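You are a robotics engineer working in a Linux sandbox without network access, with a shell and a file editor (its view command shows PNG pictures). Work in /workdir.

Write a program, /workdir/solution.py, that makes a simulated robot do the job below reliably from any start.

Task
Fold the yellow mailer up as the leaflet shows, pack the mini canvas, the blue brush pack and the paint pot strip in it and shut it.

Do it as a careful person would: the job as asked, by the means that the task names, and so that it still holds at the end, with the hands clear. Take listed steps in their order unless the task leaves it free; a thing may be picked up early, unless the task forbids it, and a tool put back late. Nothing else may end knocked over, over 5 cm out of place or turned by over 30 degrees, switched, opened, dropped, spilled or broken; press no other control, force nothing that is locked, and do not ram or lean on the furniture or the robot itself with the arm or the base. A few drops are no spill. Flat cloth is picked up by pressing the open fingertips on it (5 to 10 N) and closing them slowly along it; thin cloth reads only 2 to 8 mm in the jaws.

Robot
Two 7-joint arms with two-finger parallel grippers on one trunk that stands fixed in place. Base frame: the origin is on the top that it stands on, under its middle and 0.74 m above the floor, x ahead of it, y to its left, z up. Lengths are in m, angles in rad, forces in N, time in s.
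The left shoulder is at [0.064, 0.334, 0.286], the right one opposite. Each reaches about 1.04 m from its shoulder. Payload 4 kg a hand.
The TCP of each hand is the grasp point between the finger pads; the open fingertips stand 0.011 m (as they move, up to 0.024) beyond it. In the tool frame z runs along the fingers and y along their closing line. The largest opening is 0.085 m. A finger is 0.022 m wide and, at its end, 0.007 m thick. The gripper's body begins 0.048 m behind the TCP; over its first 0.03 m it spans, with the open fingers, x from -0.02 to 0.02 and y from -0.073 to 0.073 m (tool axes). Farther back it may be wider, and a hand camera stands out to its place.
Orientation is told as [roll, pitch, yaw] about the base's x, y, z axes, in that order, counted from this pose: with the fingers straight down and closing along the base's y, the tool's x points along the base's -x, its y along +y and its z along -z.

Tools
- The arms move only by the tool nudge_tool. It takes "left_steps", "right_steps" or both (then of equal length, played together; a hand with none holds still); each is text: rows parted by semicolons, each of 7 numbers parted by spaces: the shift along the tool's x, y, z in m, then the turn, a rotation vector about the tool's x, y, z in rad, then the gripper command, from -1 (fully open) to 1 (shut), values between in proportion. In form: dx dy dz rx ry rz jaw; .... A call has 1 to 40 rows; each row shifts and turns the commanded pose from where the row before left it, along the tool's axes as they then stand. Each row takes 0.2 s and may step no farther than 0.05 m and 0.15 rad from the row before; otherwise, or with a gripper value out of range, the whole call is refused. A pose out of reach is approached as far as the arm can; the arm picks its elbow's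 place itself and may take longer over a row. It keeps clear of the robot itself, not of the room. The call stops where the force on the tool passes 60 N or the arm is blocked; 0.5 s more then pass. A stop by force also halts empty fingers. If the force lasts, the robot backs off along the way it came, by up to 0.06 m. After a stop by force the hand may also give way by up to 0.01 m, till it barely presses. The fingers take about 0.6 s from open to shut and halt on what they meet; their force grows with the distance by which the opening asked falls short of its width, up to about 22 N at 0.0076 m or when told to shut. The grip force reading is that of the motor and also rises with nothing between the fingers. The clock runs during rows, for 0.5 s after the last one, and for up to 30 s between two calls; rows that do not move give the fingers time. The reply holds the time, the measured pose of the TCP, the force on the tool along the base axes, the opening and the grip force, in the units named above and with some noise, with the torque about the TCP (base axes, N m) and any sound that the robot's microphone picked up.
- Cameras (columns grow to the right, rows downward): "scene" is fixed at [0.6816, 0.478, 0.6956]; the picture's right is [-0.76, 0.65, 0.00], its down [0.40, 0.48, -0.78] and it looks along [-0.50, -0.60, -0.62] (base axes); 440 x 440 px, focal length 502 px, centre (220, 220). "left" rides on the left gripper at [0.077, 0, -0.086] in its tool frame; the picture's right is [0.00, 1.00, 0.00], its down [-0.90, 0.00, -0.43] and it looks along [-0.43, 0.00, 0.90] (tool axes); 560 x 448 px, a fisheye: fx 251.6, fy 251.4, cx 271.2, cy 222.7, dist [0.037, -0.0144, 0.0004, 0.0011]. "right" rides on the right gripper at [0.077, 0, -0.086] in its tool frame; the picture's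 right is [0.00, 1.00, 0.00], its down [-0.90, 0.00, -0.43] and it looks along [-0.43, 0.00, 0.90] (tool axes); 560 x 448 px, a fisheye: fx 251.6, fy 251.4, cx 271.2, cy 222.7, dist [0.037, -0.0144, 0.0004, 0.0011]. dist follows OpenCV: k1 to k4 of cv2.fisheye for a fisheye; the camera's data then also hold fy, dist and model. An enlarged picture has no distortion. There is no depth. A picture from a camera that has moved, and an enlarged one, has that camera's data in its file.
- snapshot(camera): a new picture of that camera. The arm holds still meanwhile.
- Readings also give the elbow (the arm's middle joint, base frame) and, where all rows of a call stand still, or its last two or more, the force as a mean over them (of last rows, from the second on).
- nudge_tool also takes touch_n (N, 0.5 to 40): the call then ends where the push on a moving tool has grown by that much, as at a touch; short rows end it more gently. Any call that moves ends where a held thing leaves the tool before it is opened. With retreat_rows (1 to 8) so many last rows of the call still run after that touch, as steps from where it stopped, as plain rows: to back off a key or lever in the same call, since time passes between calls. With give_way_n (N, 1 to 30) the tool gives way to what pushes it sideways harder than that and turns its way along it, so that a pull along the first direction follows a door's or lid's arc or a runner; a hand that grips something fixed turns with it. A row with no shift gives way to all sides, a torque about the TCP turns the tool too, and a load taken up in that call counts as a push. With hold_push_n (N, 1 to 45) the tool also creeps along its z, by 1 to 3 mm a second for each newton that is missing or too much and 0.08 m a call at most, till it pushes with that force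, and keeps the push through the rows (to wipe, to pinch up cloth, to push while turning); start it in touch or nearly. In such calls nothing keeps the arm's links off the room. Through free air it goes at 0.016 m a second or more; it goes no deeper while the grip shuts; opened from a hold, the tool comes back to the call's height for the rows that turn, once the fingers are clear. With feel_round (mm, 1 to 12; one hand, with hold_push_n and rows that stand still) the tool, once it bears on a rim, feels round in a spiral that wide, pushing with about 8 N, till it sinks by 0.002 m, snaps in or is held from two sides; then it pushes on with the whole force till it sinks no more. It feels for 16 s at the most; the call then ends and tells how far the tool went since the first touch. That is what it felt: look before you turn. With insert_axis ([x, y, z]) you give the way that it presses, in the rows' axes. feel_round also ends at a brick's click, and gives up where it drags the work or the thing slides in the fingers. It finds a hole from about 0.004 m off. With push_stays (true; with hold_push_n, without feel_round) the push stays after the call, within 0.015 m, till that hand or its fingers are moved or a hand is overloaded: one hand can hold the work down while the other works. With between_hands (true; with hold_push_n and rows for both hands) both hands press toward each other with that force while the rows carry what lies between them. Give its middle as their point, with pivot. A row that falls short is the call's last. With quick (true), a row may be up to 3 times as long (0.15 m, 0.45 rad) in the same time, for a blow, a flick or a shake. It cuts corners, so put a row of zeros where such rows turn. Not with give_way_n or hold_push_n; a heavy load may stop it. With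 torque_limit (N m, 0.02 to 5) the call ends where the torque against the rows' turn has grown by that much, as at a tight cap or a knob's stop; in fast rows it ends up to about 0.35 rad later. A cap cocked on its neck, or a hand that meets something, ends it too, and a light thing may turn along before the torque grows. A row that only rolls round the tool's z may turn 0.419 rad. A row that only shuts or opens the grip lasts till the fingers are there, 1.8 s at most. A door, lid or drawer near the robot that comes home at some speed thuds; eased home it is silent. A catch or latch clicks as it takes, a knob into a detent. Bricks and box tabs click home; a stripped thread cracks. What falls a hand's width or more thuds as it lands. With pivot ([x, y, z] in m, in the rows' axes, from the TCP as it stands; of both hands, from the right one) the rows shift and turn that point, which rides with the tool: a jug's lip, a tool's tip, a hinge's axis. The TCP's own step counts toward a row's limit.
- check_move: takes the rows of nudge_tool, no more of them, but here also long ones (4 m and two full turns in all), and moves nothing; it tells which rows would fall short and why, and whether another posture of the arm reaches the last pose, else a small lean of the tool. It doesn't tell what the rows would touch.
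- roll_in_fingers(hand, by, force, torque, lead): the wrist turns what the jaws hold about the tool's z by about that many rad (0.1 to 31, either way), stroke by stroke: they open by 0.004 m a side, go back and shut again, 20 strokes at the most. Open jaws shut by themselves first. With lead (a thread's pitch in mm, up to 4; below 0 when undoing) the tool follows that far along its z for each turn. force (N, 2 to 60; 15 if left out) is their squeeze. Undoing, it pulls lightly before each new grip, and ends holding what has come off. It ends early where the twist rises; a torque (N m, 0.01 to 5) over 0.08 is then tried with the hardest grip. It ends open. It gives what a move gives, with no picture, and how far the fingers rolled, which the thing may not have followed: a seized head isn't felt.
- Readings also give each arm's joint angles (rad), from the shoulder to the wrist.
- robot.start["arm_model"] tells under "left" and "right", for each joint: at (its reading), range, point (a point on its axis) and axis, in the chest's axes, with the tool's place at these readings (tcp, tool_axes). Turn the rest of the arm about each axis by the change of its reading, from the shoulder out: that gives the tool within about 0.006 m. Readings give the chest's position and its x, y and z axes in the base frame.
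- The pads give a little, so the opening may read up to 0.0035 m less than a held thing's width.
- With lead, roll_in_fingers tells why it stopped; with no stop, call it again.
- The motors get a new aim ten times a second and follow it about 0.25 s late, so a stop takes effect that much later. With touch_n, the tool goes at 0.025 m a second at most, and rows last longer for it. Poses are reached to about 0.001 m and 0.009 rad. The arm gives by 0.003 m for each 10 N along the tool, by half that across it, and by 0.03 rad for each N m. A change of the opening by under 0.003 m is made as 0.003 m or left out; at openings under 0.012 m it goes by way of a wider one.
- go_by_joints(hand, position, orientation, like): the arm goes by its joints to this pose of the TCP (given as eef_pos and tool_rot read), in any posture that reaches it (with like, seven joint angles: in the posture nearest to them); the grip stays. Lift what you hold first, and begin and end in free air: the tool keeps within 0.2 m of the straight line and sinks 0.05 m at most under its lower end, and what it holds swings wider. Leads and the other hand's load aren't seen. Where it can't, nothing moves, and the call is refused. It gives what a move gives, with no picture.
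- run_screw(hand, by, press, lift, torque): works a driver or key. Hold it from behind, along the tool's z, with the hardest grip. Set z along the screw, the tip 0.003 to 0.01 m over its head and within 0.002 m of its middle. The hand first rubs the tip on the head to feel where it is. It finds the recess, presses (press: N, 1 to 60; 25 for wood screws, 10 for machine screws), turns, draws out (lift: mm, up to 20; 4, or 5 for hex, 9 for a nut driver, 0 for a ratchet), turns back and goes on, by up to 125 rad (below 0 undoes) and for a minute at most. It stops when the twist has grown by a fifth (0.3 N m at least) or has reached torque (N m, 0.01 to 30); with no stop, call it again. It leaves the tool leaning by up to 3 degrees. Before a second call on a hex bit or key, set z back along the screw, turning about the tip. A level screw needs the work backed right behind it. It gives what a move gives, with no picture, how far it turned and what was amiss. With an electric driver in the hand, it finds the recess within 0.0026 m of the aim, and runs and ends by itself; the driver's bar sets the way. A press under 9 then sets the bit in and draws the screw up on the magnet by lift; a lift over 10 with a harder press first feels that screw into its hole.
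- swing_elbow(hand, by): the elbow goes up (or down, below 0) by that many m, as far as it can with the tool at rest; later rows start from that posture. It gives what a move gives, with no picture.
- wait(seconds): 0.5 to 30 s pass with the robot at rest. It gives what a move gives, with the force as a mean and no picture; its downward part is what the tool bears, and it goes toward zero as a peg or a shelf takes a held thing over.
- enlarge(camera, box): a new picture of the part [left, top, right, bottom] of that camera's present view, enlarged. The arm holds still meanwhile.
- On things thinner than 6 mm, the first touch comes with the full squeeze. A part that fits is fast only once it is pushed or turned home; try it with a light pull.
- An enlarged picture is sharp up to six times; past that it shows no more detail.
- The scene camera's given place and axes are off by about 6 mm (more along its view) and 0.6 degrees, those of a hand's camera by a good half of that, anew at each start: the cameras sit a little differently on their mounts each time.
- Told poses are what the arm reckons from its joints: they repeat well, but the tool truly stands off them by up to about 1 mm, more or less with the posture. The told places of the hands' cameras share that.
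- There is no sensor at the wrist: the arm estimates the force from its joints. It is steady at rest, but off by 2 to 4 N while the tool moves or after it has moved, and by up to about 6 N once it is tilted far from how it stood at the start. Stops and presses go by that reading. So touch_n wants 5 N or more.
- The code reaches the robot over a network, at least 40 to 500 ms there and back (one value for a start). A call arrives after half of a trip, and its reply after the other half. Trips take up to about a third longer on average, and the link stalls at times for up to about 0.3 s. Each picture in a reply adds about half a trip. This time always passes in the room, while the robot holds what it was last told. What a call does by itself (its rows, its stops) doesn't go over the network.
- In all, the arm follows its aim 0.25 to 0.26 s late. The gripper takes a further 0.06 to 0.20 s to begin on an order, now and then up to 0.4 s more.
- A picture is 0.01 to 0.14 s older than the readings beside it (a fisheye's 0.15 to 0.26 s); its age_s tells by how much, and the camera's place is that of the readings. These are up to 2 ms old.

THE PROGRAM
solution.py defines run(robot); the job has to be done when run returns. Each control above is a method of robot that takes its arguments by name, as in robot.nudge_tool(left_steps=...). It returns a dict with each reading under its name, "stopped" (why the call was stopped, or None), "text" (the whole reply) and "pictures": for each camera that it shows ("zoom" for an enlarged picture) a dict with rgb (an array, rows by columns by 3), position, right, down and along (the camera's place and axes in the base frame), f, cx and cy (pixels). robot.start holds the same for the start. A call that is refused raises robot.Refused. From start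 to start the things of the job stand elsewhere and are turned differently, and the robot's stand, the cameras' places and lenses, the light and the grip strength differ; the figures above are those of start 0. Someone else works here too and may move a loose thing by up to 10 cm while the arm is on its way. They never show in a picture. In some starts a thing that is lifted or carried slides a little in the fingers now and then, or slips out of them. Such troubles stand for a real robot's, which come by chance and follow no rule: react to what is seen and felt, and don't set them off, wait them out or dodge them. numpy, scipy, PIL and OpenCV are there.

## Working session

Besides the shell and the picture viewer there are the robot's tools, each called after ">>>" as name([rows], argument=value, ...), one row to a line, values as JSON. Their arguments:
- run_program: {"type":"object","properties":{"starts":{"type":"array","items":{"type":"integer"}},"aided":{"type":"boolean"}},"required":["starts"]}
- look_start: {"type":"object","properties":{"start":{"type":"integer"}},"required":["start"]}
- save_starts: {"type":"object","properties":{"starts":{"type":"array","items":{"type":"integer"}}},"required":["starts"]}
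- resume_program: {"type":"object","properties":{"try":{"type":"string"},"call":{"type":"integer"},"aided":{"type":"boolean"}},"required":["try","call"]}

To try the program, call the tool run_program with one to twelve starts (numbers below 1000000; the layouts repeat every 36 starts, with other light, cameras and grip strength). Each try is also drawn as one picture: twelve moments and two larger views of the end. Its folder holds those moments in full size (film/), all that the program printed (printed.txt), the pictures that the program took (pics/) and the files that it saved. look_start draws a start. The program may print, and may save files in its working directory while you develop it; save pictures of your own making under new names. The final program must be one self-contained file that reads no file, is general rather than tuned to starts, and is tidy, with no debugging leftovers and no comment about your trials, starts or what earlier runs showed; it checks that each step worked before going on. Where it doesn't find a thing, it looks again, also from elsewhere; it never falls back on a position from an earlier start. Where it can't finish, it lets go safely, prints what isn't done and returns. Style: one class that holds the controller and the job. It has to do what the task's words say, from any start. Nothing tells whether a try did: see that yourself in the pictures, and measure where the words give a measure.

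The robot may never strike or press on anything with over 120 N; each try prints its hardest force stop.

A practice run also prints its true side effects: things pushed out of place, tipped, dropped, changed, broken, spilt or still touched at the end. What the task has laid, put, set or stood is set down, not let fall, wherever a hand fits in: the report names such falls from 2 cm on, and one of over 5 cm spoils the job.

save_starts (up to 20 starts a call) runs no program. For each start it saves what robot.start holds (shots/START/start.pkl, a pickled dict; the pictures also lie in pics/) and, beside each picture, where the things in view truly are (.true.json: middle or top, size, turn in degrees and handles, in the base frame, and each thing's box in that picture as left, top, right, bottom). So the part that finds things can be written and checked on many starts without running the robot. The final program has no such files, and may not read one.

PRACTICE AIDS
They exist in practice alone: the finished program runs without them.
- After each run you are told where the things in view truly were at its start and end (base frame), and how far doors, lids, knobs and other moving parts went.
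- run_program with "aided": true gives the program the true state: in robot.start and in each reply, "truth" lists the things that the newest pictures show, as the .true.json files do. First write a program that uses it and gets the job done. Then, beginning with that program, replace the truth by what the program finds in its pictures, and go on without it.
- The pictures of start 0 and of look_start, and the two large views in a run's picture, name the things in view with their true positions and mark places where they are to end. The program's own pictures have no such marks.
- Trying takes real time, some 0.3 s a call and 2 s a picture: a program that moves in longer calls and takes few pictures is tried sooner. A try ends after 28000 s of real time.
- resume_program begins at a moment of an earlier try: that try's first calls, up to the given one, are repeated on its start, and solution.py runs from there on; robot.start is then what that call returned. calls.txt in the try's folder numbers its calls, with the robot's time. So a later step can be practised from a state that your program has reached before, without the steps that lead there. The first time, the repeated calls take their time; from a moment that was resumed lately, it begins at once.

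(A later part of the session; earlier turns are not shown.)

View /tmp/m.png

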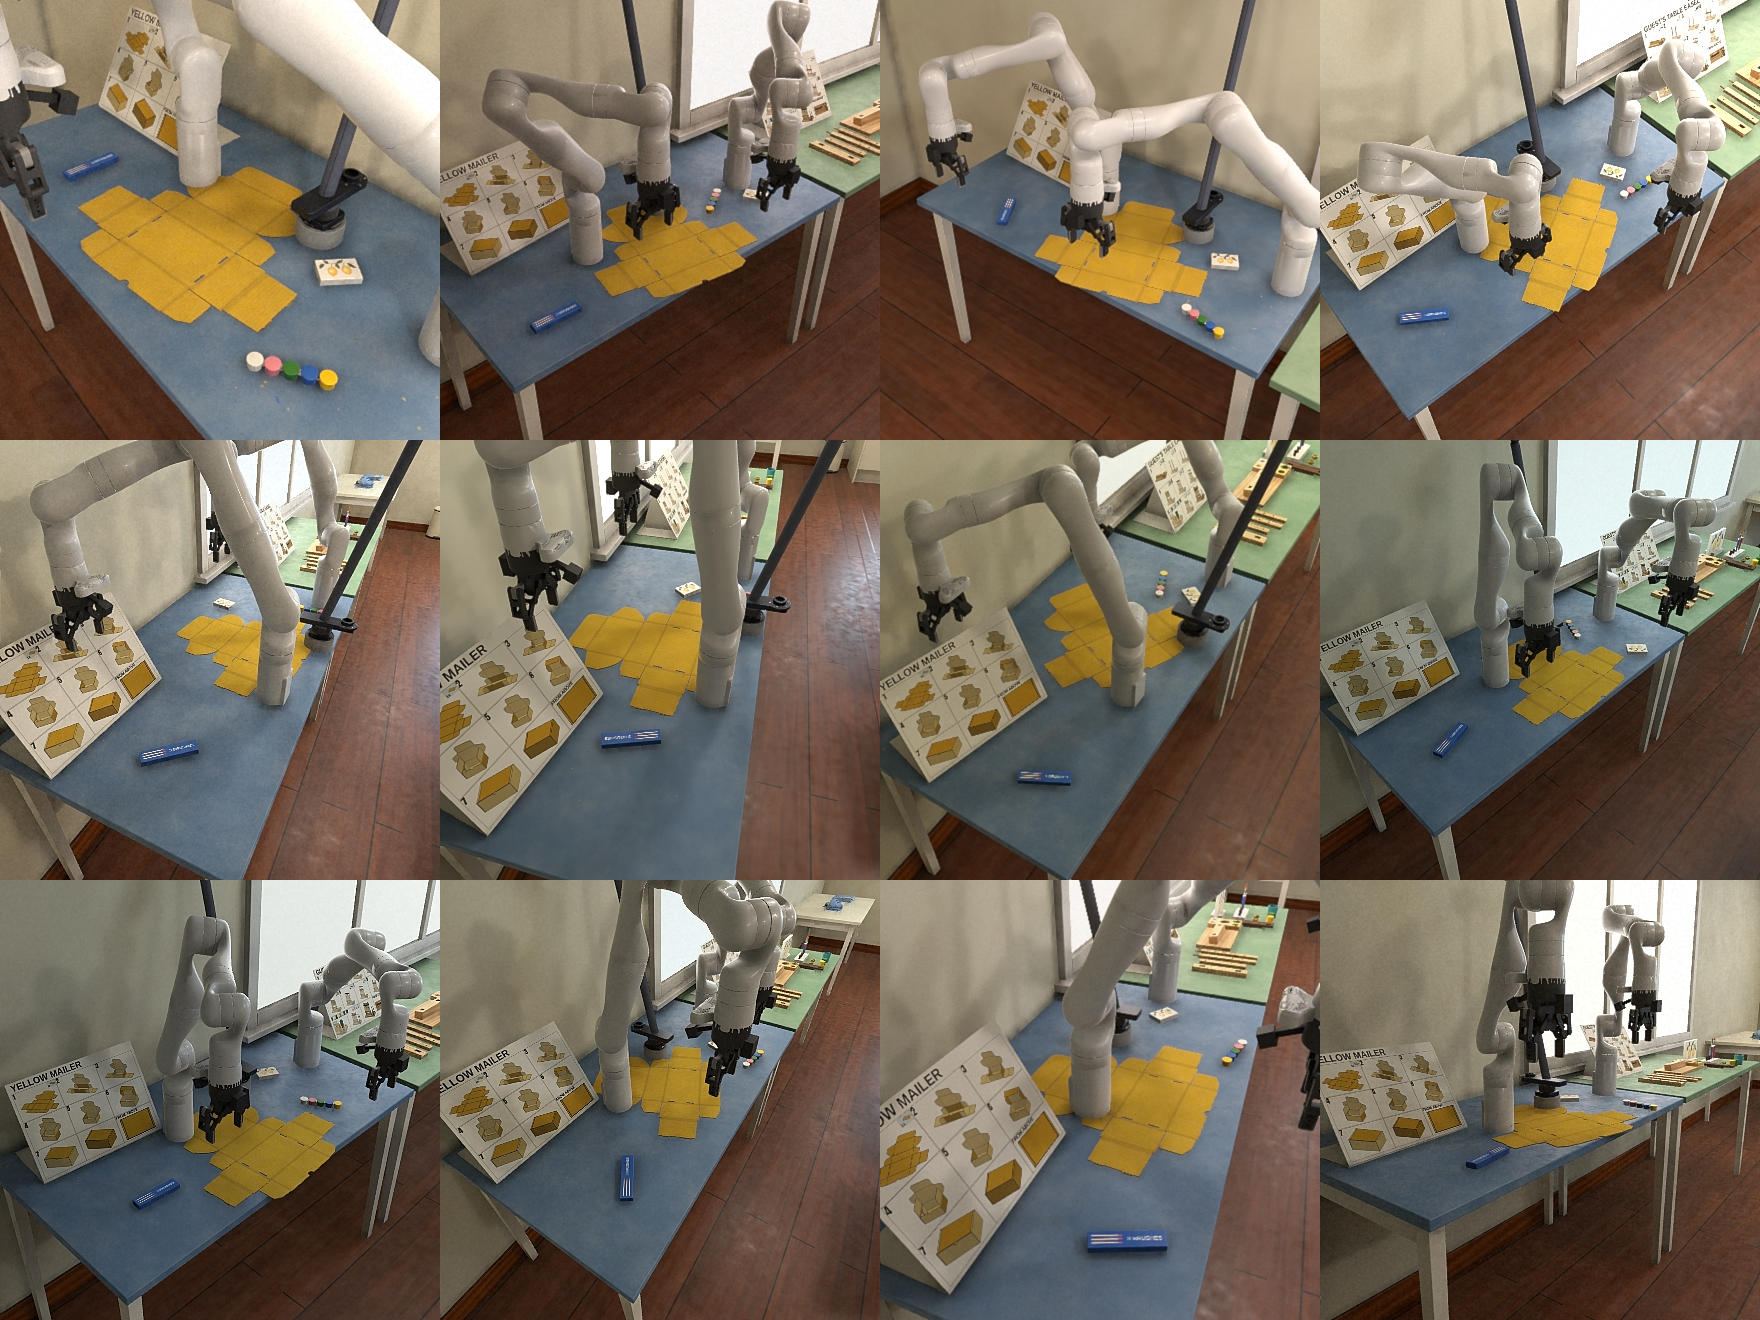

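```bash
cd /workdir; python3 -c "
import json,glob
for s in [1,4,5,7]:
    T={}
    for c in ['scene','left','right']:
        for t in json.load(open(f'shots/{s}/pics/000_{c}.true.json'))['things']:
            T[t['name']]=t
    print(s)
    for n,t in T.items():
        t.pop('box',None); print('  ',t)
"
cat > solution.py <<'E'
import numpy as np
def run(robot):
    r=robot.enlarge(camera='scene', box=[0,120,190,330])
    print(r['text'])
    print({k:v for k,v in r['pictures']['zoom'].items() if k!='rgb'}, r['pictures']['zoom']['rgb'].shape)
    r=robot.enlarge(camera='scene', box=[0,170,90,260])
    r=robot.enlarge(camera='scene', box=[50,150,150,250])
    r=robot.enlarge(camera='scene', box=[0,230,90,320])
    r=robot.enlarge(camera='scene', box=[70,200,170,300])
    print([x for x in dir(robot) if not x.startswith('_')])
    for t in robot.start['truth']: print(t)
E
```

```text
1
   {'name': 'yellow mailer', 'centre': [0.242, -0.121, 0.002], 'size': [0.206, 0.128, 0.003], 'yaw': 80.0, 'tilt': 0, 'foot_top_z': [0.0, 0.003]}
   {'name': 'mini canvas', 'centre': [0.17, 0.305, 0.008], 'size': [0.08, 0.054, 0.016], 'yaw': -151.0, 'tilt': 0, 'foot_top_z': [0.0, 0.016]}
   {'name': 'yellow mailer inside', 'top': [0.238, -0.121, 0.003], 'size': [0.162, 0.101], 'yaw': 80.0}
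   {'name': 'blue brush pack', 'centre': [0.229, -0.551, 0.008], 'size': [0.14, 0.034, 0.016], 'yaw': 88.0, 'tilt': 0, 'foot_top_z': [0.0, 0.016]}
   {'name': 'paint pot strip', 'centre': [0.098, 0.169, 0.009], 'size': [0.143, 0.027, 0.018], 'yaw': 122.0, 'tilt': 0, 'foot_top_z': [0.0, 0.018]}
   {'name': 'yellow mailer right front ear', 'centre': [0.362, -0.011, 0.002], 'handles': [[0.362, 0.013, 0.002]], 'moves': 'turns', 'axis': [0.99, -0.17, 0.0], 'pivot': [0.359, -0.04, 0.002], 'now': -0.0, 'shut_open': [90.0, 0.0]}
   {'name': 'yellow mailer right wall top', 'centre': [0.272, 0.058, 0.002], 'moves': 'turns', 'axis': [0.99, -0.17, 0.0], 'pivot': [0.271, 0.055, 0.002], 'now': 0.0, 'shut_open': [90.0, 0.0]}
   {'name': 'yellow mailer right outer wall', 'centre': [0.265, 0.018, 0.002], 'moves': 'turns', 'axis': [0.99, -0.17, 0.0], 'pivot': [0.259, -0.019, 0.002], 'now': -0.0, 'shut_open': [90.0, 0.0]}
   {'name': 'yellow mailer right inner wall', 'centre': [0.279, 0.098, 0.002], 'handles': [[0.284, 0.127, 0.002]], 'moves': 'turns', 'axis': [0.99, -0.17, 0.0], 'pivot': [0.273, 0.061, 0.002], 'now': 0.0, 'shut_open': [90.0, 0.0]}
   {'name': 'yellow mailer front wall', 'centre': [0.342, -0.138, 0.002], 'moves': 'turns', 'axis': [-0.17, -0.99, 0.0], 'pivot': [0.305, -0.132, 0.002], 'now': 0.0, 'shut_open': [90.0, 0.0]}
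   {'name': 'yellow mailer left front ear', 'centre': [0.319, -0.265, 0.002], 'handles': [[0.311, -0.287, 0.002]], 'moves': 'turns', 'axis': [-0.99, 0.17, 0.0], 'pivot': [0.326, -0.237, 0.002], 'now': -0.0, 'shut_open': [90.0, 0.0]}
   {'name': 'yellow mailer left inner wall', 'centre': [0.205, -0.34, 0.002], 'handles': [[0.2, -0.369, 0.002]], 'moves': 'turns', 'axis': [-0.99, 0.17, 0.0], 'pivot': [0.211, -0.304, 0.002], 'now': 0.0, 'shut_open': [90.0, 0.0]}
   {'name': 'yellow mailer left wall top', 'centre': [0.211, -0.301, 0.002], 'moves': 'turns', 'axis': [-0.99, 0.17, 0.0], 'pivot': [0.212, -0.297, 0.002], 'now': 0.0, 'shut_open': [90.0, 0.0]}
   {'name': 'yellow mailer left outer wall', 'centre': [0.218, -0.26, 0.002], 'moves': 'turns', 'axis': [-0.99, 0.17, 0.0], 'pivot': [0.225, -0.223, 0.002], 'now': -0.0, 'shut_open': [90.0, 0.0]}
   {'name': 'yellow mailer right back ear', 'centre': [0.164, 0.023, 0.002], 'handles': [[0.172, 0.045, 0.002]], 'moves': 'turns', 'axis': [0.99, -0.17, 0.0], 'pivot': [0.158, -0.006, 0.002], 'now': 0.0, 'shut_open': [90.0, 0.0]}
   {'name': 'yellow mailer back wall', 'centre': [0.141, -0.104, 0.002], 'moves': 'turns', 'axis': [0.17, 0.99, 0.0], 'pivot': [0.179, -0.111, 0.002], 'now': -0.0, 'shut_open': [90.0, 0.0]}
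4
   {'name': 'yellow mailer', 'centre': [0.157, 0.109, 0.002], 'size': [0.206, 0.128, 0.003], 'yaw': -95.0, 'tilt': 0, 'foot_top_z': [0.0, 0.003]}
   {'name': 'mini canvas', 'centre': [0.431, -0.129, 0.008], 'size': [0.08, 0.054, 0.016], 'yaw': -9.0, 'tilt': 0, 'foot_top_z': [0.0, 0.016]}
   {'name': 'yellow mailer inside', 'top': [0.161, 0.108, 0.003], 'size': [0.162, 0.101], 'yaw': -95.0}
   {'name': 'blue brush pack', 'centre': [0.212, 0.65, 0.008], 'size': [0.14, 0.034, 0.016], 'yaw': -137.0, 'tilt': 0, 'foot_top_z': [0.0, 0.016]}
   {'name': 'paint pot strip', 'centre': [0.07, -0.23, 0.009], 'size': [0.143, 0.027, 0.018], 'yaw': 178.0, 'tilt': 0, 'foot_top_z': [0.0, 0.018]}
   {'name': 'leaflet', 'centre': [0.5, 0.615, 0.133], 'size': [0.42, 0.193, 0.265], 'yaw': -93.0, 'tilt': 0, 'foot_top_z': [0.0, 0.265]}
   {'name': 'yellow mailer right lid wing', 'centre': [0.348, -0.028, 0.002], 'handles': [[0.358, -0.059, 0.002]], 'moves': 'turns', 'axis': [-1.0, 0.08, 0.0], 'pivot': [0.348, 0.0, 0.002], 'now': 0.0, 'shut_open': [90.0, 0.0]}
   {'name': 'yellow mailer lid', 'centre': [0.358, 0.092, 0.002], 'moves': 'turns', 'axis': [-0.08, -1.0, 0.0], 'pivot': [0.295, 0.097, 0.002], 'now': -0.0, 'shut_open': [90.0, 0.0]}
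   {'name': 'yellow mailer tuck flap', 'centre': [0.453, 0.084, 0.002], 'handles': [[0.479, 0.082, 0.002]], 'moves': 'turns', 'axis': [-0.08, -1.0, 0.0], 'pivot': [0.419, 0.087, 0.002], 'now': -0.0, 'shut_open': [90.0, 0.0]}
   {'name': 'yellow mailer right back ear', 'centre': [0.246, -0.028, 0.002], 'handles': [[0.24, -0.051, 0.002]], 'moves': 'turns', 'axis': [-1.0, 0.08, 0.0], 'pivot': [0.25, 0.001, 0.002], 'now': 0.0, 'shut_open': [90.0, 0.0]}
   {'name': 'yellow mailer back wall', 'centre': [0.258, 0.1, 0.002], 'moves': 'turns', 'axis': [-0.08, -1.0, 0.0], 'pivot': [0.221, 0.103, 0.002], 'now': -0.0, 'shut_open': [90.0, 0.0]}
   {'name': 'yellow mailer left lid wing', 'centre': [0.368, 0.212, 0.002], 'handles': [[0.383, 0.24, 0.002]], 'moves': 'turns', 'axis': [1.0, -0.08, 0.0], 'pivot': [0.364, 0.184, 0.002], 'now': 0.0, 'shut_open': [90.0, 0.0]}
   {'name': 'yellow mailer right outer wall', 'centre': [0.145, -0.032, 0.002], 'moves': 'turns', 'axis': [-1.0, 0.08, 0.0], 'pivot': [0.148, 0.006, 0.002], 'now': -0.0, 'shut_open': [90.0, 0.0]}
   {'name': 'yellow mailer left back ear', 'centre': [0.267, 0.229, 0.002], 'handles': [[0.265, 0.252, 0.002]], 'moves': 'turns', 'axis': [1.0, -0.08, 0.0], 'pivot': [0.267, 0.2, 0.002], 'now': 0.0, 'shut_open': [90.0, 0.0]}
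   {'name': 'yellow mailer right wall top', 'centre': [0.142, -0.072, 0.002], 'moves': 'turns', 'axis': [-1.0, 0.08, 0.0], 'pivot': [0.142, -0.069, 0.002], 'now': 0.0, 'shut_open': [90.0, 0.0]}
   {'name': 'yellow mailer right inner wall', 'centre': [0.138, -0.113, 0.002], 'handles': [[0.136, -0.142, 0.002]], 'moves': 'turns', 'axis': [-1.0, 0.08, 0.0], 'pivot': [0.141, -0.076, 0.002], 'now': 0.0, 'shut_open': [90.0, 0.0]}
5
   {'name': 'yellow mailer', 'centre': [0.192, 0.169, 0.002], 'size': [0.206, 0.128, 0.003], 'yaw': -92.0, 'tilt': 0, 'foot_top_z': [0.0, 0.003]}
   {'name': 'mini canvas', 'centre': [0.23, -0.153, 0.008], 'size': [0.08, 0.054, 0.016], 'yaw': -129.0, 'tilt': 0, 'foot_top_z': [0.0, 0.016]}
   {'name': 'yellow mailer inside', 'top': [0.196, 0.169, 0.003], 'size': [0.162, 0.101], 'yaw': -92.0}
   {'name': 'blue brush pack', 'centre': [0.221, 0.527, 0.008], 'size': [0.14, 0.034, 0.016], 'yaw': 21.0, 'tilt': 0, 'foot_top_z': [0.0, 0.016]}
   {'name': 'paint pot strip', 'centre': [0.042, -0.153, 0.009], 'size': [0.143, 0.027, 0.018], 'yaw': -147.0, 'tilt': 0, 'foot_top_z': [0.0, 0.018]}
   {'name': 'leaflet', 'centre': [0.474, 0.593, 0.133], 'size': [0.42, 0.193, 0.265], 'yaw': -101.0, 'tilt': 0, 'foot_top_z': [0.0, 0.265]}
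   {'name': 'yellow mailer right lid wing', 'centre': [0.389, 0.041, 0.002], 'handles': [[0.4, 0.011, 0.002]], 'moves': 'turns', 'axis': [-1.0, 0.04, 0.0], 'pivot': [0.388, 0.069, 0.002], 'now': 0.0, 'shut_open': [90.0, 0.0]}
   {'name': 'yellow mailer right back ear', 'centre': [0.287, 0.036, 0.002], 'handles': [[0.282, 0.013, 0.002]], 'moves': 'turns', 'axis': [-1.0, 0.04, 0.0], 'pivot': [0.29, 0.065, 0.002], 'now': 0.0, 'shut_open': [90.0, 0.0]}
   {'name': 'yellow mailer lid', 'centre': [0.393, 0.161, 0.002], 'moves': 'turns', 'axis': [-0.04, -1.0, 0.0], 'pivot': [0.331, 0.164, 0.002], 'now': -0.0, 'shut_open': [90.0, 0.0]}
   {'name': 'yellow mailer back wall', 'centre': [0.294, 0.165, 0.002], 'moves': 'turns', 'axis': [-0.04, -1.0, 0.0], 'pivot': [0.256, 0.166, 0.002], 'now': -0.0, 'shut_open': [90.0, 0.0]}
   {'name': 'yellow mailer tuck flap', 'centre': [0.489, 0.158, 0.002], 'handles': [[0.515, 0.157, 0.002]], 'moves': 'turns', 'axis': [-0.04, -1.0, 0.0], 'pivot': [0.455, 0.159, 0.002], 'now': -0.0, 'shut_open': [90.0, 0.0]}
   {'name': 'yellow mailer right outer wall', 'centre': [0.187, 0.028, 0.002], 'moves': 'turns', 'axis': [-1.0, 0.04, 0.0], 'pivot': [0.188, 0.065, 0.002], 'now': -0.0, 'shut_open': [90.0, 0.0]}
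   {'name': 'yellow mailer right wall top', 'centre': [0.185, -0.013, 0.002], 'moves': 'turns', 'axis': [-1.0, 0.04, 0.0], 'pivot': [0.185, -0.009, 0.002], 'now': 0.0, 'shut_open': [90.0, 0.0]}
   {'name': 'yellow mailer right inner wall', 'centre': [0.184, -0.053, 0.002], 'handles': [[0.183, -0.083, 0.002]], 'moves': 'turns', 'axis': [-1.0, 0.04, 0.0], 'pivot': [0.185, -0.016, 0.002], 'now': 0.0, 'shut_open': [90.0, 0.0]}
   {'name': 'yellow mailer left lid wing', 'centre': [0.398, 0.281, 0.002], 'handles': [[0.412, 0.311, 0.002]], 'moves': 'turns', 'axis': [1.0, -0.04, 0.0], 'pivot': [0.395, 0.253, 0.002], 'now': 0.0, 'shut_open': [90.0, 0.0]}
   {'name': 'yellow mailer left inner wall', 'centre': [0.2, 0.391, 0.002], 'handles': [[0.201, 0.42, 0.002]], 'moves': 'turns', 'axis': [1.0, -0.04, 0.0], 'pivot': [0.199, 0.354, 0.002], 'now': 0.0, 'shut_open': [90.0, 0.0]}
7
   {'name': 'yellow mailer', 'centre': [0.265, -0.14, 0.002], 'size': [0.206, 0.128, 0.003], 'yaw': 92.0, 'tilt': 0, 'foot_top_z': [0.0, 0.003]}
   {'name': 'mini canvas', 'centre': [0.324, 0.194, 0.008], 'size': [0.08, 0.054, 0.016], 'yaw': -138.0, 'tilt': 0, 'foot_top_z': [0.0, 0.016]}
   {'name': 'yellow mailer inside', 'top': [0.261, -0.141, 0.003], 'size': [0.162, 0.101], 'yaw': 92.0}
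   {'name': 'blue brush pack', 'centre': [0.186, -0.63, 0.008], 'size': [0.14, 0.034, 0.016], 'yaw': 108.0, 'tilt': 0, 'foot_top_z': [0.0, 0.016]}
   {'name': 'paint pot strip', 'centre': [0.041, 0.128, 0.009], 'size': [0.143, 0.027, 0.018], 'yaw': -30.0, 'tilt': 0, 'foot_top_z': [0.0, 0.018]}
   {'name': 'yellow mailer left inner wall', 'centre': [0.272, -0.362, 0.002], 'handles': [[0.273, -0.392, 0.002]], 'moves': 'turns', 'axis': [-1.0, -0.03, 0.0], 'pivot': [0.271, -0.325, 0.002], 'now': 0.0, 'shut_open': [90.0, 0.0]}
   {'name': 'yellow mailer left wall top', 'centre': [0.271, -0.322, 0.002], 'moves': 'turns', 'axis': [-1.0, -0.03, 0.0], 'pivot': [0.271, -0.319, 0.002], 'now': 0.0, 'shut_open': [90.0, 0.0]}
   {'name': 'yellow mailer left front ear', 'centre': [0.369, -0.266, 0.002], 'handles': [[0.366, -0.289, 0.002]], 'moves': 'turns', 'axis': [-1.0, -0.03, 0.0], 'pivot': [0.37, -0.237, 0.002], 'now': -0.0, 'shut_open': [90.0, 0.0]}
   {'name': 'yellow mailer left outer wall', 'centre': [0.269, -0.281, 0.002], 'moves': 'turns', 'axis': [-1.0, -0.03, 0.0], 'pivot': [0.268, -0.244, 0.002], 'now': -0.0, 'shut_open': [90.0, 0.0]}
   {'name': 'yellow mailer right front ear', 'centre': [0.362, -0.009, 0.002], 'handles': [[0.357, 0.014, 0.002]], 'moves': 'turns', 'axis': [1.0, 0.03, 0.0], 'pivot': [0.365, -0.038, 0.002], 'now': -0.0, 'shut_open': [90.0, 0.0]}
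   {'name': 'yellow mailer front wall', 'centre': [0.367, -0.137, 0.002], 'moves': 'turns', 'axis': [0.03, -1.0, 0.0], 'pivot': [0.329, -0.139, 0.002], 'now': 0.0, 'shut_open': [90.0, 0.0]}
   {'name': 'yellow mailer left back ear', 'centre': [0.169, -0.272, 0.002], 'handles': [[0.174, -0.295, 0.002]], 'moves': 'turns', 'axis': [-1.0, -0.03, 0.0], 'pivot': [0.166, -0.243, 0.002], 'now': 0.0, 'shut_open': [90.0, 0.0]}
   {'name': 'yellow mailer right outer wall', 'centre': [0.261, 0.001, 0.002], 'moves': 'turns', 'axis': [1.0, 0.03, 0.0], 'pivot': [0.262, -0.037, 0.002], 'now': -0.0, 'shut_open': [90.0, 0.0]}
   {'name': 'yellow mailer right wall top', 'centre': [0.26, 0.041, 0.002], 'moves': 'turns', 'axis': [1.0, 0.03, 0.0], 'pivot': [0.26, 0.038, 0.002], 'now': 0.0, 'shut_open': [90.0, 0.0]}
```

>>> run_program(starts=[8], aided=true)

```text
start 8: the program ran to its end; ended at 2 s after 5 calls; force stops 0; side effects: none; picture: runs/003_start8/film.png
truly, at the start (base frame, m): yellow mailer middle [0.345, -0.198, 0.002], turned 94.0 degrees; mini canvas middle [0.012, 0.147, 0.008], turned 63.0 degrees; yellow mailer inside top [0.341, -0.198, 0.003], turned 94.0 degrees; blue brush pack middle [0.234, -0.572, 0.008], turned 86.0 degrees; paint pot strip middle [0.278, 0.128, 0.009], turned -149.0 degrees; yellow mailer right front ear middle [0.436, -0.062, 0.002], turned to -0.0 degrees (shut 90.0, open 0.0); yellow mailer front wall middle [0.446, -0.19, 0.002], turned to 0.0 degrees (shut 90.0, open 0.0); yellow mailer left inner wall middle [0.361, -0.419, 0.002], turned to 0.0 degrees (shut 90.0, open 0.0); yellow mailer left wall top middle [0.358, -0.379, 0.002], turned to 0.0 degrees (shut 90.0, open 0.0); yellow mailer right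 outer wall middle [0.335, -0.057, 0.002], turned to -0.0 degrees (shut 90.0, open 0.0); yellow mailer right wall top middle [0.332, -0.016, 0.002], turned to 0.0 degrees (shut 90.0, open 0.0); yellow mailer right inner wall middle [0.329, 0.024, 0.002], turned to 0.0 degrees (shut 90.0, open 0.0); yellow mailer left front ear middle [0.454, -0.319, 0.002], turned to -0.0 degrees (shut 90.0, open 0.0); yellow mailer left outer wall middle [0.355, -0.338, 0.002], turned to -0.0 degrees (shut 90.0, open 0.0); yellow mailer left back ear middle [0.254, -0.333, 0.002], turned to 0.0 degrees (shut 90.0, open 0.0); yellow mailer right back ear middle [0.236, -0.076, 0.002], turned to 0.0 degrees (shut 90.0, open 0.0)
truly, at the end (base frame, m): yellow mailer middle [0.345, -0.198, 0.002], turned 94.0 degrees; mini canvas middle [0.012, 0.147, 0.008], turned 63.0 degrees; yellow mailer inside top [0.341, -0.198, 0.003], turned 94.0 degrees; blue brush pack middle [0.234, -0.572, 0.008], turned 86.0 degrees; paint pot strip middle [0.278, 0.128, 0.009], turned -149.0 degrees; yellow mailer right front ear middle [0.436, -0.062, 0.002], turned to -0.0 degrees (shut 90.0, open 0.0); yellow mailer front wall middle [0.446, -0.19, 0.002], turned to 0.0 degrees (shut 90.0, open 0.0); yellow mailer left inner wall middle [0.361, -0.419, 0.002], turned to 0.0 degrees (shut 90.0, open 0.0); yellow mailer left wall top middle [0.358, -0.379, 0.002], turned to 0.0 degrees (shut 90.0, open 0.0); yellow mailer right outer wall middle [0.335, -0.057, 0.002], turned to -0.0 degrees (shut 90.0, open 0.0); yellow mailer right wall top middle [0.332, -0.016, 0.002], turned to 0.0 degrees (shut 90.0, open 0.0); yellow mailer right inner wall middle [0.329, 0.024, 0.002], turned to 0.0 degrees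 (shut 90.0, open 0.0); yellow mailer left front ear middle [0.454, -0.319, 0.002], turned to -0.0 degrees (shut 90.0, open 0.0); yellow mailer left outer wall middle [0.355, -0.338, 0.002], turned to -0.0 degrees (shut 90.0, open 0.0); yellow mailer left back ear middle [0.254, -0.333, 0.002], turned to 0.0 degrees (shut 90.0, open 0.0); yellow mailer right back ear middle [0.236, -0.076, 0.002], turned to 0.0 degrees (shut 90.0, open 0.0)
truly, parts that move: yellow mailer right front ear turns from 90 (shut) to 0 (open) degrees: -0 at the start, -0 to -0 on the way, -0 at the end; yellow mailer front wall turns from 90 (shut) to 0 (open) degrees: 0 at the start, 0 to 0 on the way, 0 at the end; yellow mailer left inner wall turns from 90 (shut) to 0 (open) degrees: 0 at the start, 0 to 0 on the way, 0 at the end; yellow mailer left wall top turns from 90 (shut) to 0 (open) degrees: 0 at the start, 0 to 0 on the way, 0 at the end; yellow mailer right outer wall turns from 90 (shut) to 0 (open) degrees: -0 at the start, -0 to -0 on the way, -0 at the end; yellow mailer right wall top turns from 90 (shut) to 0 (open) degrees: 0 at the start, 0 to 0 on the way, 0 at the end; yellow mailer right inner wall turns from 90 (shut) to 0 (open) degrees: 0 at the start, 0 to 0 on the way, 0 at the end; yellow mailer left front ear turns from 90 (shut) to 0 (open) degrees: -0 at the start, -0 to -0 on the way, -0 at the end
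t': 0, 'foot_top_z': [0.0, 0.016]}
{'name': 'paint pot strip', 'centre': [0.278, 0.128, 0.009], 'size': [0.143, 0.027, 0.018], 'yaw': -149.0, 'tilt': 0, 'foot_top_z': [0.0, 0.018]}
{'name': 'yellow mailer right front ear', 'centre': [0.436, -0.062, 0.002], 'handles': [[0.43, -0.039, 0.002]], 'moves': 'turns', 'axis': [1.0, 0.07, 0.0], 'pivot': [0.44, -0.091, 0.002], 'now': -0.0, 'shut_open': [90.0, 0.0]}
{'name': 'yellow mailer front wall', 'centre': [0.446, -0.19, 0.002], 'moves': 'turns', 'axis': [0.07, -1.0, 0.0], 'pivot': [0.409, -0.193, 0.002], 'now': 0.0, 'shut_open': [90.0, 0.0]}
{'name': 'yellow mailer left inner wall', 'centre': [0.361, -0.419, 0.002], 'handles': [[0.363, -0.448, 0.002]], 'moves': 'turns', 'axis': [-1.0, -0.07, 0.0], 'pivot': [0.358, -0.382, 0.002], 'now': 0.0, 'shut_open': [90.0, 0.0]}
{'name': 'yellow mailer left wall top', 'centre': [0.358, -0.379, 0.002], 'moves': 'turns', 'axis': [-1.0, -0.07, 0.0], 'pivot': [0.358, -0.375, 0.002], 'now': 0.0, 'shut_open': [90.0, 0.0]}
{'name': 'yellow mailer right outer wall', 'centre': [0.335, -0.057, 0.002], 'moves': 'turns', 'axis': [1.0, 0.07, 0.0], 'pivot': [0.338, -0.094, 0.002], 'now': -0.0, 'shut_open': [90.0, 0.0]}
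{'name': 'yellow mailer right wall top', 'centre': [0.332, -0.016, 0.002], 'moves': 'turns', 'axis': [1.0, 0.07, 0.0], 'pivot': [0.332, -0.02, 0.002], 'now': 0.0, 'shut_open': [90.0, 0.0]}
{'name': 'yellow mailer right inner wall', 'centre': [0.329, 0.024, 0.002], 'handles': [[0.327, 0.053, 0.002]], 'moves': 'turns', 'axis': [1.0, 0.07, 0.0], 'pivot': [0.332, -0.013, 0.002], 'now': 0.0, 'shut_open': [90.0, 0.0]}
{'name': 'yellow mailer left front ear', 'centre': [0.454, -0.319, 0.002], 'handles': [[0.452, -0.342, 0.002]], 'moves': 'turns', 'axis': [-1.0, -0.07, 0.0], 'pivot': [0.454, -0.29, 0.002], 'now': -0.0, 'shut_open': [90.0, 0.0]}
{'name': 'yellow mailer left outer wall', 'centre': [0.355, -0.338, 0.002], 'moves': 'turns', 'axis': [-1.0, -0.07, 0.0], 'pivot': [0.352, -0.301, 0.002], 'now': -0.0, 'shut_open': [90.0, 0.0]}
{'name': 'yellow mailer left back ear', 'centre': [0.254, -0.333, 0.002], 'handles': [[0.26, -0.356, 0.002]], 'moves': 'turns', 'axis': [-1.0, -0.07, 0.0], 'pivot': [0.25, -0.304, 0.002], 'now': 0.0, 'shut_open': [90.0, 0.0]}
{'name': 'yellow mailer right back ear', 'centre': [0.236, -0.076, 0.002], 'handles': [[0.238, -0.053, 0.002]], 'moves': 'turns', 'axis': [1.0, 0.07, 0.0], 'pivot': [0.236, -0.105, 0.002], 'now': 0.0, 'shut_open': [90.0, 0.0]}
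```

```bash
cd /workdir; ls -R runs/003_start8; head -c 2500 runs/003_start8/printed.txt; cat runs/003_start8/calls.txt; python3 -c "
from PIL import Image
import glob
for f in sorted(glob.glob('runs/003_start8/pics/*.png')): print(f, Image.open(f).size)"
```

```text
runs/003_start8:
calls.txt
film
film.png
pics
printed.txt
solution.py

runs/003_start8/film:
00_0s.png
01_0s.png
02_0s.png
03_0s.png
04_0s.png
05_0s.png
06_2s.png
07_2s.png
08_2s.png
09_2s.png
10_2s.png
11_2s.png

runs/003_start8/pics:
000_left.json
000_left.png
000_right.json
000_right.png
000_scene.json
000_scene.png
001_zoom.json
001_zoom.png
002_zoom.json
002_zoom.png
003_zoom.json
003_zoom.png
004_zoom.json
004_zoom.png
005_zoom.json
005_zoom.png
2.10 times; it has an f, cx and cy of its own
{'position': array([ 1.2617, -1.35  ,  1.1572]), 'right': array([0.705 , 0.7092, 0.    ]), 'down': array([ 0.3911, -0.3888, -0.8342]), 'along': array([-0.5916,  0.5881, -0.5515]), 'f': 1266.5, 'cx': 461.0, 'cy': 209.5, 'age_s': 0.098} (440, 440, 3)
['Refused', 'start']
{'name': 'yellow mailer', 'centre': [0.345, -0.198, 0.002], 'size': [0.206, 0.128, 0.003], 'yaw': 94.0, 'tilt': 0, 'foot_top_z': [0.0, 0.003]}
{'name': 'mini canvas', 'centre': [0.012, 0.147, 0.008], 'size': [0.08, 0.054, 0.016], 'yaw': 63.0, 'tilt': 0, 'foot_top_z': [0.0, 0.016]}
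{'name': 'yellow mailer inside', 'top': [0.341, -0.198, 0.003], 'size': [0.162, 0.101], 'yaw': 94.0}
{'name': 'blue brush pack', 'centre': [0.234, -0.572, 0.008], 'size': [0.14, 0.034, 0.016], 'yaw': 86.0, 'tilt': 0, 'foot_top_z': [0.0, 0.016]}
{'name': 'paint pot strip', 'centre': [0.278, 0.128, 0.009], 'size': [0.143, 0.027, 0.018], 'yaw': -149.0, 'tilt': 0, 'foot_top_z': [0.0, 0.018]}
{'name': 'yellow mailer right front ear', 'centre': [0.436, -0.062, 0.002], 'handles': [[0.43, -0.039, 0.002]], 'moves': 'turns', 'axis': [1.0, 0.07, 0.0], 'pivot': [0.44, -0.091, 0.002], 'now': -0.0, 'shut_open': [90.0, 0.0]}
{'name': 'yellow mailer front wall', 'centre': [0.446, -0.19, 0.002], 'moves': 'turns', 'axis': [0.07, -1.0, 0.0], 'pivot': [0.409, -0.193, 0.002], 'now': 0.0, 'shut_open': [90.0, 0.0]}
{'name': 'yellow mailer left inner wall', 'centre': [0.361, -0.419, 0.002], 'handles': [[0.363, -0.448, 0.002]], 'moves': 'turns', 'axis': [-1.0, -0.07, 0.0], 'pivot': [0.358, -0.382, 0.002], 'now': 0.0, 'shut_open': [90.0, 0.0]}
{'name': 'yellow mailer left wall top', 'centre': [0.358, -0.379, 0.002], 'moves': 'turns', 'axis': [-1.0, -0.07, 0.0], 'pivot': [0.358, -0.375, 0.002], 'now': 0.0, 'shut_open': [90.0, 0.0]}
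{'name': 'yellow mailer right outer wall', 'centre': [0.335, -0.057, 0.002], 'moves': 'turns', 'axis': [1.0, 0.07, 0.0], 'pivot': [0.338, -0.094, 0.002], 'now': -0.0, 'shut_open': [90.0, 0.0]}
{'name': 'yellow mailer right wall top', 'centre': [0.332, -0.016, 0.002], 'moves': 'turns', 'axis': [1.0, 0.07, 0.0], 'pivot': [0.332, -0.02, 0.002], 'now': 0.0, 'shut_open': [90.0, 0.0]}
{'name': 'yellow mailer right inner wall', 'centre': [0.329, 0.024, 0.002], 'handles': [[0.327, 0.053, 0.002]], 'moves': 'turns', 'axis': [1.0, 0.07, 0.0], 'pivot': [0.332, -0.013, 0.002], 'now': 0.0, 'shut_open': [90.0, 0.0]}
{'name': 'yellow mailer left front ear', 'centre': [0.454, -0.319, 01 0.1 s enlarge
2 0.5 s enlarge
3 0.9 s enlarge
4 1.2 s enlarge
5 1.6 s enlarge
runs/003_start8/pics/000_left.png (560, 448)
runs/003_start8/pics/000_right.png (560, 448)
runs/003_start8/pics/000_scene.png (440, 440)
runs/003_start8/pics/001_zoom.png (440, 440)
runs/003_start8/pics/002_zoom.png (440, 440)
runs/003_start8/pics/003_zoom.png (440, 440)
runs/003_start8/pics/004_zoom.png (440, 440)
runs/003_start8/pics/005_zoom.png (440, 440)
```

```bash
cd /workdir; mkdir -p dev; cat > dev/lib0.py <<'E'
import numpy as np, cv2
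from scipy.spatial.transform import Rotation as Rot
R0=np.diag([-1.,1,-1])
def Rof(rpy): return Rot.from_euler('xyz',rpy).as_matrix()@R0
def rpy_of(R): return Rot.from_matrix(R@R0.T).as_euler('xyz')
class B:
    def __init__(s,robot):
        s.r=robot; s.last=robot.start; s.jaw={'left':-1,'right':-1}
    def pose(s,h): return np.array(s.last[h+'_eef_pos']),Rof(s.last[h+'_tool_rot'])
    def rows(s,h,way,step=0.04,rs=0.14):
        p,R=s.pose(h); out=[]
        for (q,Q,j) in way:
            q=np.array(q,float)
            rv=Rot.from_matrix(R.T@Q).as_rotvec()
            n=max(1,int(np.ceil(max(np.linalg.norm(q-p)/step,np.linalg.norm(rv)/rs))))
            d=(q-p)/n
            for i in range(n):
                out.append(list(R.T@d)+list(rv/n)+[j]); R=R@Rot.from_rotvec(rv/n).as_matrix()
            p=q
        return out
    def go(s,h,p,R=None,j=None,step=0.04,**k):
        if R is None: R=s.pose(h)[1]
        if j is None: j=s.jaw[h]
        s.jaw[h]=j
        rows=s.rows(h,[(p,R,j)],step)
        for i in range(0,len(rows),40):
            s.last=s.r.nudge_tool(**{h+'_steps':'; '.join(' '.join('%.5f'%v for v in r) for r in rows[i:i+40])},**k)
        return s.last
E
cat dev/lib0.py > solution.py; cat >> solution.py <<'E'
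def run(robot):
    b=B(robot)
    r=b.go('left',[0.27,0.6,0.27],Rof([0,-0.55,-0.15]))
    print(r['text']); print(r.keys(), r['pictures'].keys())
    r=robot.snapshot(camera='left'); print(r['text'],r.keys())
    for y in (60,160,260):
        for x in (100,220,340):
            robot.enlarge(camera='left',box=[x,y,x+140,y+112])
    b.go('left',[0.25,0.45,0.35],Rof([0,0,0]))
    b.go('left',[0.25,0.17,0.28],Rof([0,0.3,0]))
    r=robot.snapshot(camera='left')
    r=robot.enlarge(camera='left',box=[100,20,460,308])
    print({k:v for k,v in r['pictures']['zoom'].items() if k!='rgb'}, r['pictures']['zoom']['rgb'].shape)
E
```

```text
(no output)
```

>>> run_program(starts=[5], aided=true)

```text
start 5: the program ran to its end; ended at 10 s after 15 calls; force stops 0; side effects: none; picture: runs/004_start5/film.png
truly, at the start (base frame, m): yellow mailer middle [0.192, 0.169, 0.002], turned -92.0 degrees; mini canvas middle [0.23, -0.153, 0.008], turned -129.0 degrees; yellow mailer inside top [0.196, 0.169, 0.003], turned -92.0 degrees; blue brush pack middle [0.221, 0.527, 0.008], turned 21.0 degrees; paint pot strip middle [0.042, -0.153, 0.009], turned -147.0 degrees; leaflet middle [0.474, 0.593, 0.133], turned -101.0 degrees; yellow mailer right lid wing middle [0.389, 0.041, 0.002], turned to 0.0 degrees (shut 90.0, open 0.0); yellow mailer right back ear middle [0.287, 0.036, 0.002], turned to 0.0 degrees (shut 90.0, open 0.0); yellow mailer lid middle [0.393, 0.161, 0.002], turned to -0.0 degrees (shut 90.0, open 0.0); yellow mailer back wall middle [0.294, 0.165, 0.002], turned to -0.0 degrees (shut 90.0, open 0.0); yellow mailer tuck flap middle [0.489, 0.158, 0.002], turned to -0.0 degrees (shut 90.0, open 0.0); yellow mailer right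 outer wall middle [0.187, 0.028, 0.002], turned to -0.0 degrees (shut 90.0, open 0.0); yellow mailer right wall top middle [0.185, -0.013, 0.002], turned to 0.0 degrees (shut 90.0, open 0.0); yellow mailer right inner wall middle [0.184, -0.053, 0.002], turned to 0.0 degrees (shut 90.0, open 0.0); yellow mailer left lid wing middle [0.398, 0.281, 0.002], turned to 0.0 degrees (shut 90.0, open 0.0); yellow mailer left inner wall middle [0.2, 0.391, 0.002], turned to 0.0 degrees (shut 90.0, open 0.0)
truly, at the end (base frame, m): yellow mailer middle [0.192, 0.169, 0.002], turned -92.0 degrees; mini canvas middle [0.23, -0.153, 0.008], turned -129.0 degrees; yellow mailer inside top [0.196, 0.169, 0.003], turned -92.0 degrees; blue brush pack middle [0.221, 0.527, 0.008], turned 21.0 degrees; paint pot strip middle [0.042, -0.153, 0.009], turned -147.0 degrees; yellow mailer back wall middle [0.294, 0.165, 0.002], turned to -0.0 degrees (shut 90.0, open 0.0); yellow mailer left back ear middle [0.297, 0.294, 0.002], turned to 0.0 degrees (shut 90.0, open 0.0); yellow mailer right back ear middle [0.287, 0.036, 0.002], turned to 0.0 degrees (shut 90.0, open 0.0); yellow mailer right lid wing middle [0.389, 0.041, 0.002], turned to 0.0 degrees (shut 90.0, open 0.0); yellow mailer lid middle [0.393, 0.161, 0.002], turned to -0.0 degrees (shut 90.0, open 0.0); yellow mailer left outer wall middle [0.197, 0.31, 0.002], turned to -0.0 degrees (shut 90.0, open 0.0); yellow mailer right outer wall middle [0.187, 0.028, 0.002], turned to -0.0 degrees (shut 90.0, open 0.0); yellow mailer front wall middle [0.091, 0.172, 0.002], turned to 0.0 degrees (shut 90.0, open 0.0); yellow mailer left lid wing middle [0.398, 0.281, 0.002], turned to 0.0 degrees (shut 90.0, open 0.0); yellow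 mailer left wall top middle [0.199, 0.35, 0.002], turned to 0.0 degrees (shut 90.0, open 0.0); yellow mailer right wall top middle [0.185, -0.013, 0.002], turned to 0.0 degrees (shut 90.0, open 0.0)
truly, parts that move: yellow mailer right lid wing turns from 90 (shut) to 0 (open) degrees: 0 at the start, 0 to 0 on the way, 0 at the end; yellow mailer right back ear turns from 90 (shut) to 0 (open) degrees: 0 at the start, 0 to 0 on the way, 0 at the end; yellow mailer lid turns from 90 (shut) to 0 (open) degrees: -0 at the start, -0 to -0 on the way, -0 at the end; yellow mailer back wall turns from 90 (shut) to 0 (open) degrees: -0 at the start, -0 to -0 on the way, -0 at the end; yellow mailer tuck flap turns from 90 (shut) to 0 (open) degrees: -0 at the start, -0 to -0 on the way, -0 at the end; yellow mailer right outer wall turns from 90 (shut) to 0 (open) degrees: -0 at the start, -0 to -0 on the way, -0 at the end; yellow mailer right wall top turns from 90 (shut) to 0 (open) degrees: 0 at the start, 0 to 0 on the way, 0 at the end; yellow mailer right inner wall turns from 90 (shut) to 0 (open) degrees: 0 at the start, 0 to 0 on the way, 0 at the end
t: 2.2
left_eef_pos: [0.2698, 0.6001, 0.2699]
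left_tool_rot: [0.004, -0.555, -0.153]
left_contact_force: [-1.6, 0.2, -0.1]
left_wrist_torque: [-0.2, 0.01, 0.17]
left_gripper_width: 0.0852
left_grip_force: 0.1
left_joint angles: [-0.688, 0.087, 0.787, 2.087, -0.689, 1.134, -1.168]
left_elbow: [0.0871, 0.3619, 0.7051]
right_eef_pos: [0.3736, 0.044, 0.3142]
right_tool_rot: [0.002, 0.0, 0.0]
right_contact_force: [-0.9, -0.1, -0.3]
right_wrist_torque: [0.0, -0.07, 0.06]
right_gripper_width: 0.0852
right_grip_force: 0.0
right_joint angles: [0.922, 0.431, 0.084, 1.281, -0.037, 1.431, 2.302]
right_elbow: [0.171, -0.1929, 0.6681]
left joints allow a turn about the tool's z of: [4.189, -1.92]
chest position: [-0.0, 0.0, 0.2857]
chest axes: [[1.0, 0.0, 0.0], [0.0, 1.0, 0.0], [0.0, 0.0, 1.0]]
dict_keys(['stopped', 'text', 't', 'left_eef_pos', 'left_tool_rot', 'left_contact_force', 'left_wrist_torque', 'left_gripper_width', 'left_grip_force', 'left_joint angles', 'left_elbow', 'right_eef_pos', 'right_tool_rot', 'right_contact_force', 'right_wrist_torque', 'right_gripper_width', 'right_grip_force', 'right_joint angles', 'right_elbow', "left joints allow a turn about the tool's z of", 'chest position', 'chest axes', 'truth', 'pictures']) dict_keys([])
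taken dict_keys(['stopped', 'text', 'taken', 'truth', 'pictures'])
{'position': array([0.2033, 0.1691, 0.3869]), 'right': array([-0.0011,  1.    , -0.0011]), 'down': array([0.9899, 0.0013, 0.1423]), 'along': array([ 1.423e-01, -9.000e-04, -9.899e-01]), 'f': 240.6, 'cx': 257.9, 'cy': 390.1, 'age_s': 0.228} (560, 560, 3)
```

```bash
cd /workdir; ls runs/004_start5/pics; cat > dev/mont.py <<'E'
import sys
from PIL import Image, ImageDraw
def mont(fs,out,cols=3,w=None):
    ims=[Image.open(f).convert('RGB') for f in fs]
    if w: ims=[i.resize((w,int(i.height*w/i.width)),Image.LANCZOS) for i in ims]
    W=max(i.width for i in ims);H=max(i.height for i in ims)
    M=Image.new('RGB',(W*min(cols,len(ims)),H*((len(ims)+cols-1)//cols)))
    for k,(i,f) in enumerate(zip(ims,fs)):
        ImageDraw.Draw(i).text((3,3),f.split('/')[-1],fill=(255,0,0))
        M.paste(i,((k%cols)*W,(k//cols)*H))
    M.save(out)
if __name__=='__main__':
    mont(sys.argv[3:],'/tmp/m.png',int(sys.argv[1]),int(sys.argv[2]) or None)
E
python3 dev/mont.py 4 450 $(ls runs/004_start5/pics/*.png | tail -n +4)
```

```text
000_left.json
000_left.png
000_right.json
000_right.png
000_scene.json
000_scene.png
002_left.json
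002_left.png
003_zoom.json
003_zoom.png
004_zoom.json
004_zoom.png
005_zoom.json
005_zoom.png
006_zoom.json
006_zoom.png
007_zoom.json
007_zoom.png
008_zoom.json
008_zoom.png
009_zoom.json
009_zoom.png
010_zoom.json
010_zoom.png
011_zoom.json
011_zoom.png
015_left.json
015_left.png
016_zoom.json
016_zoom.png
```

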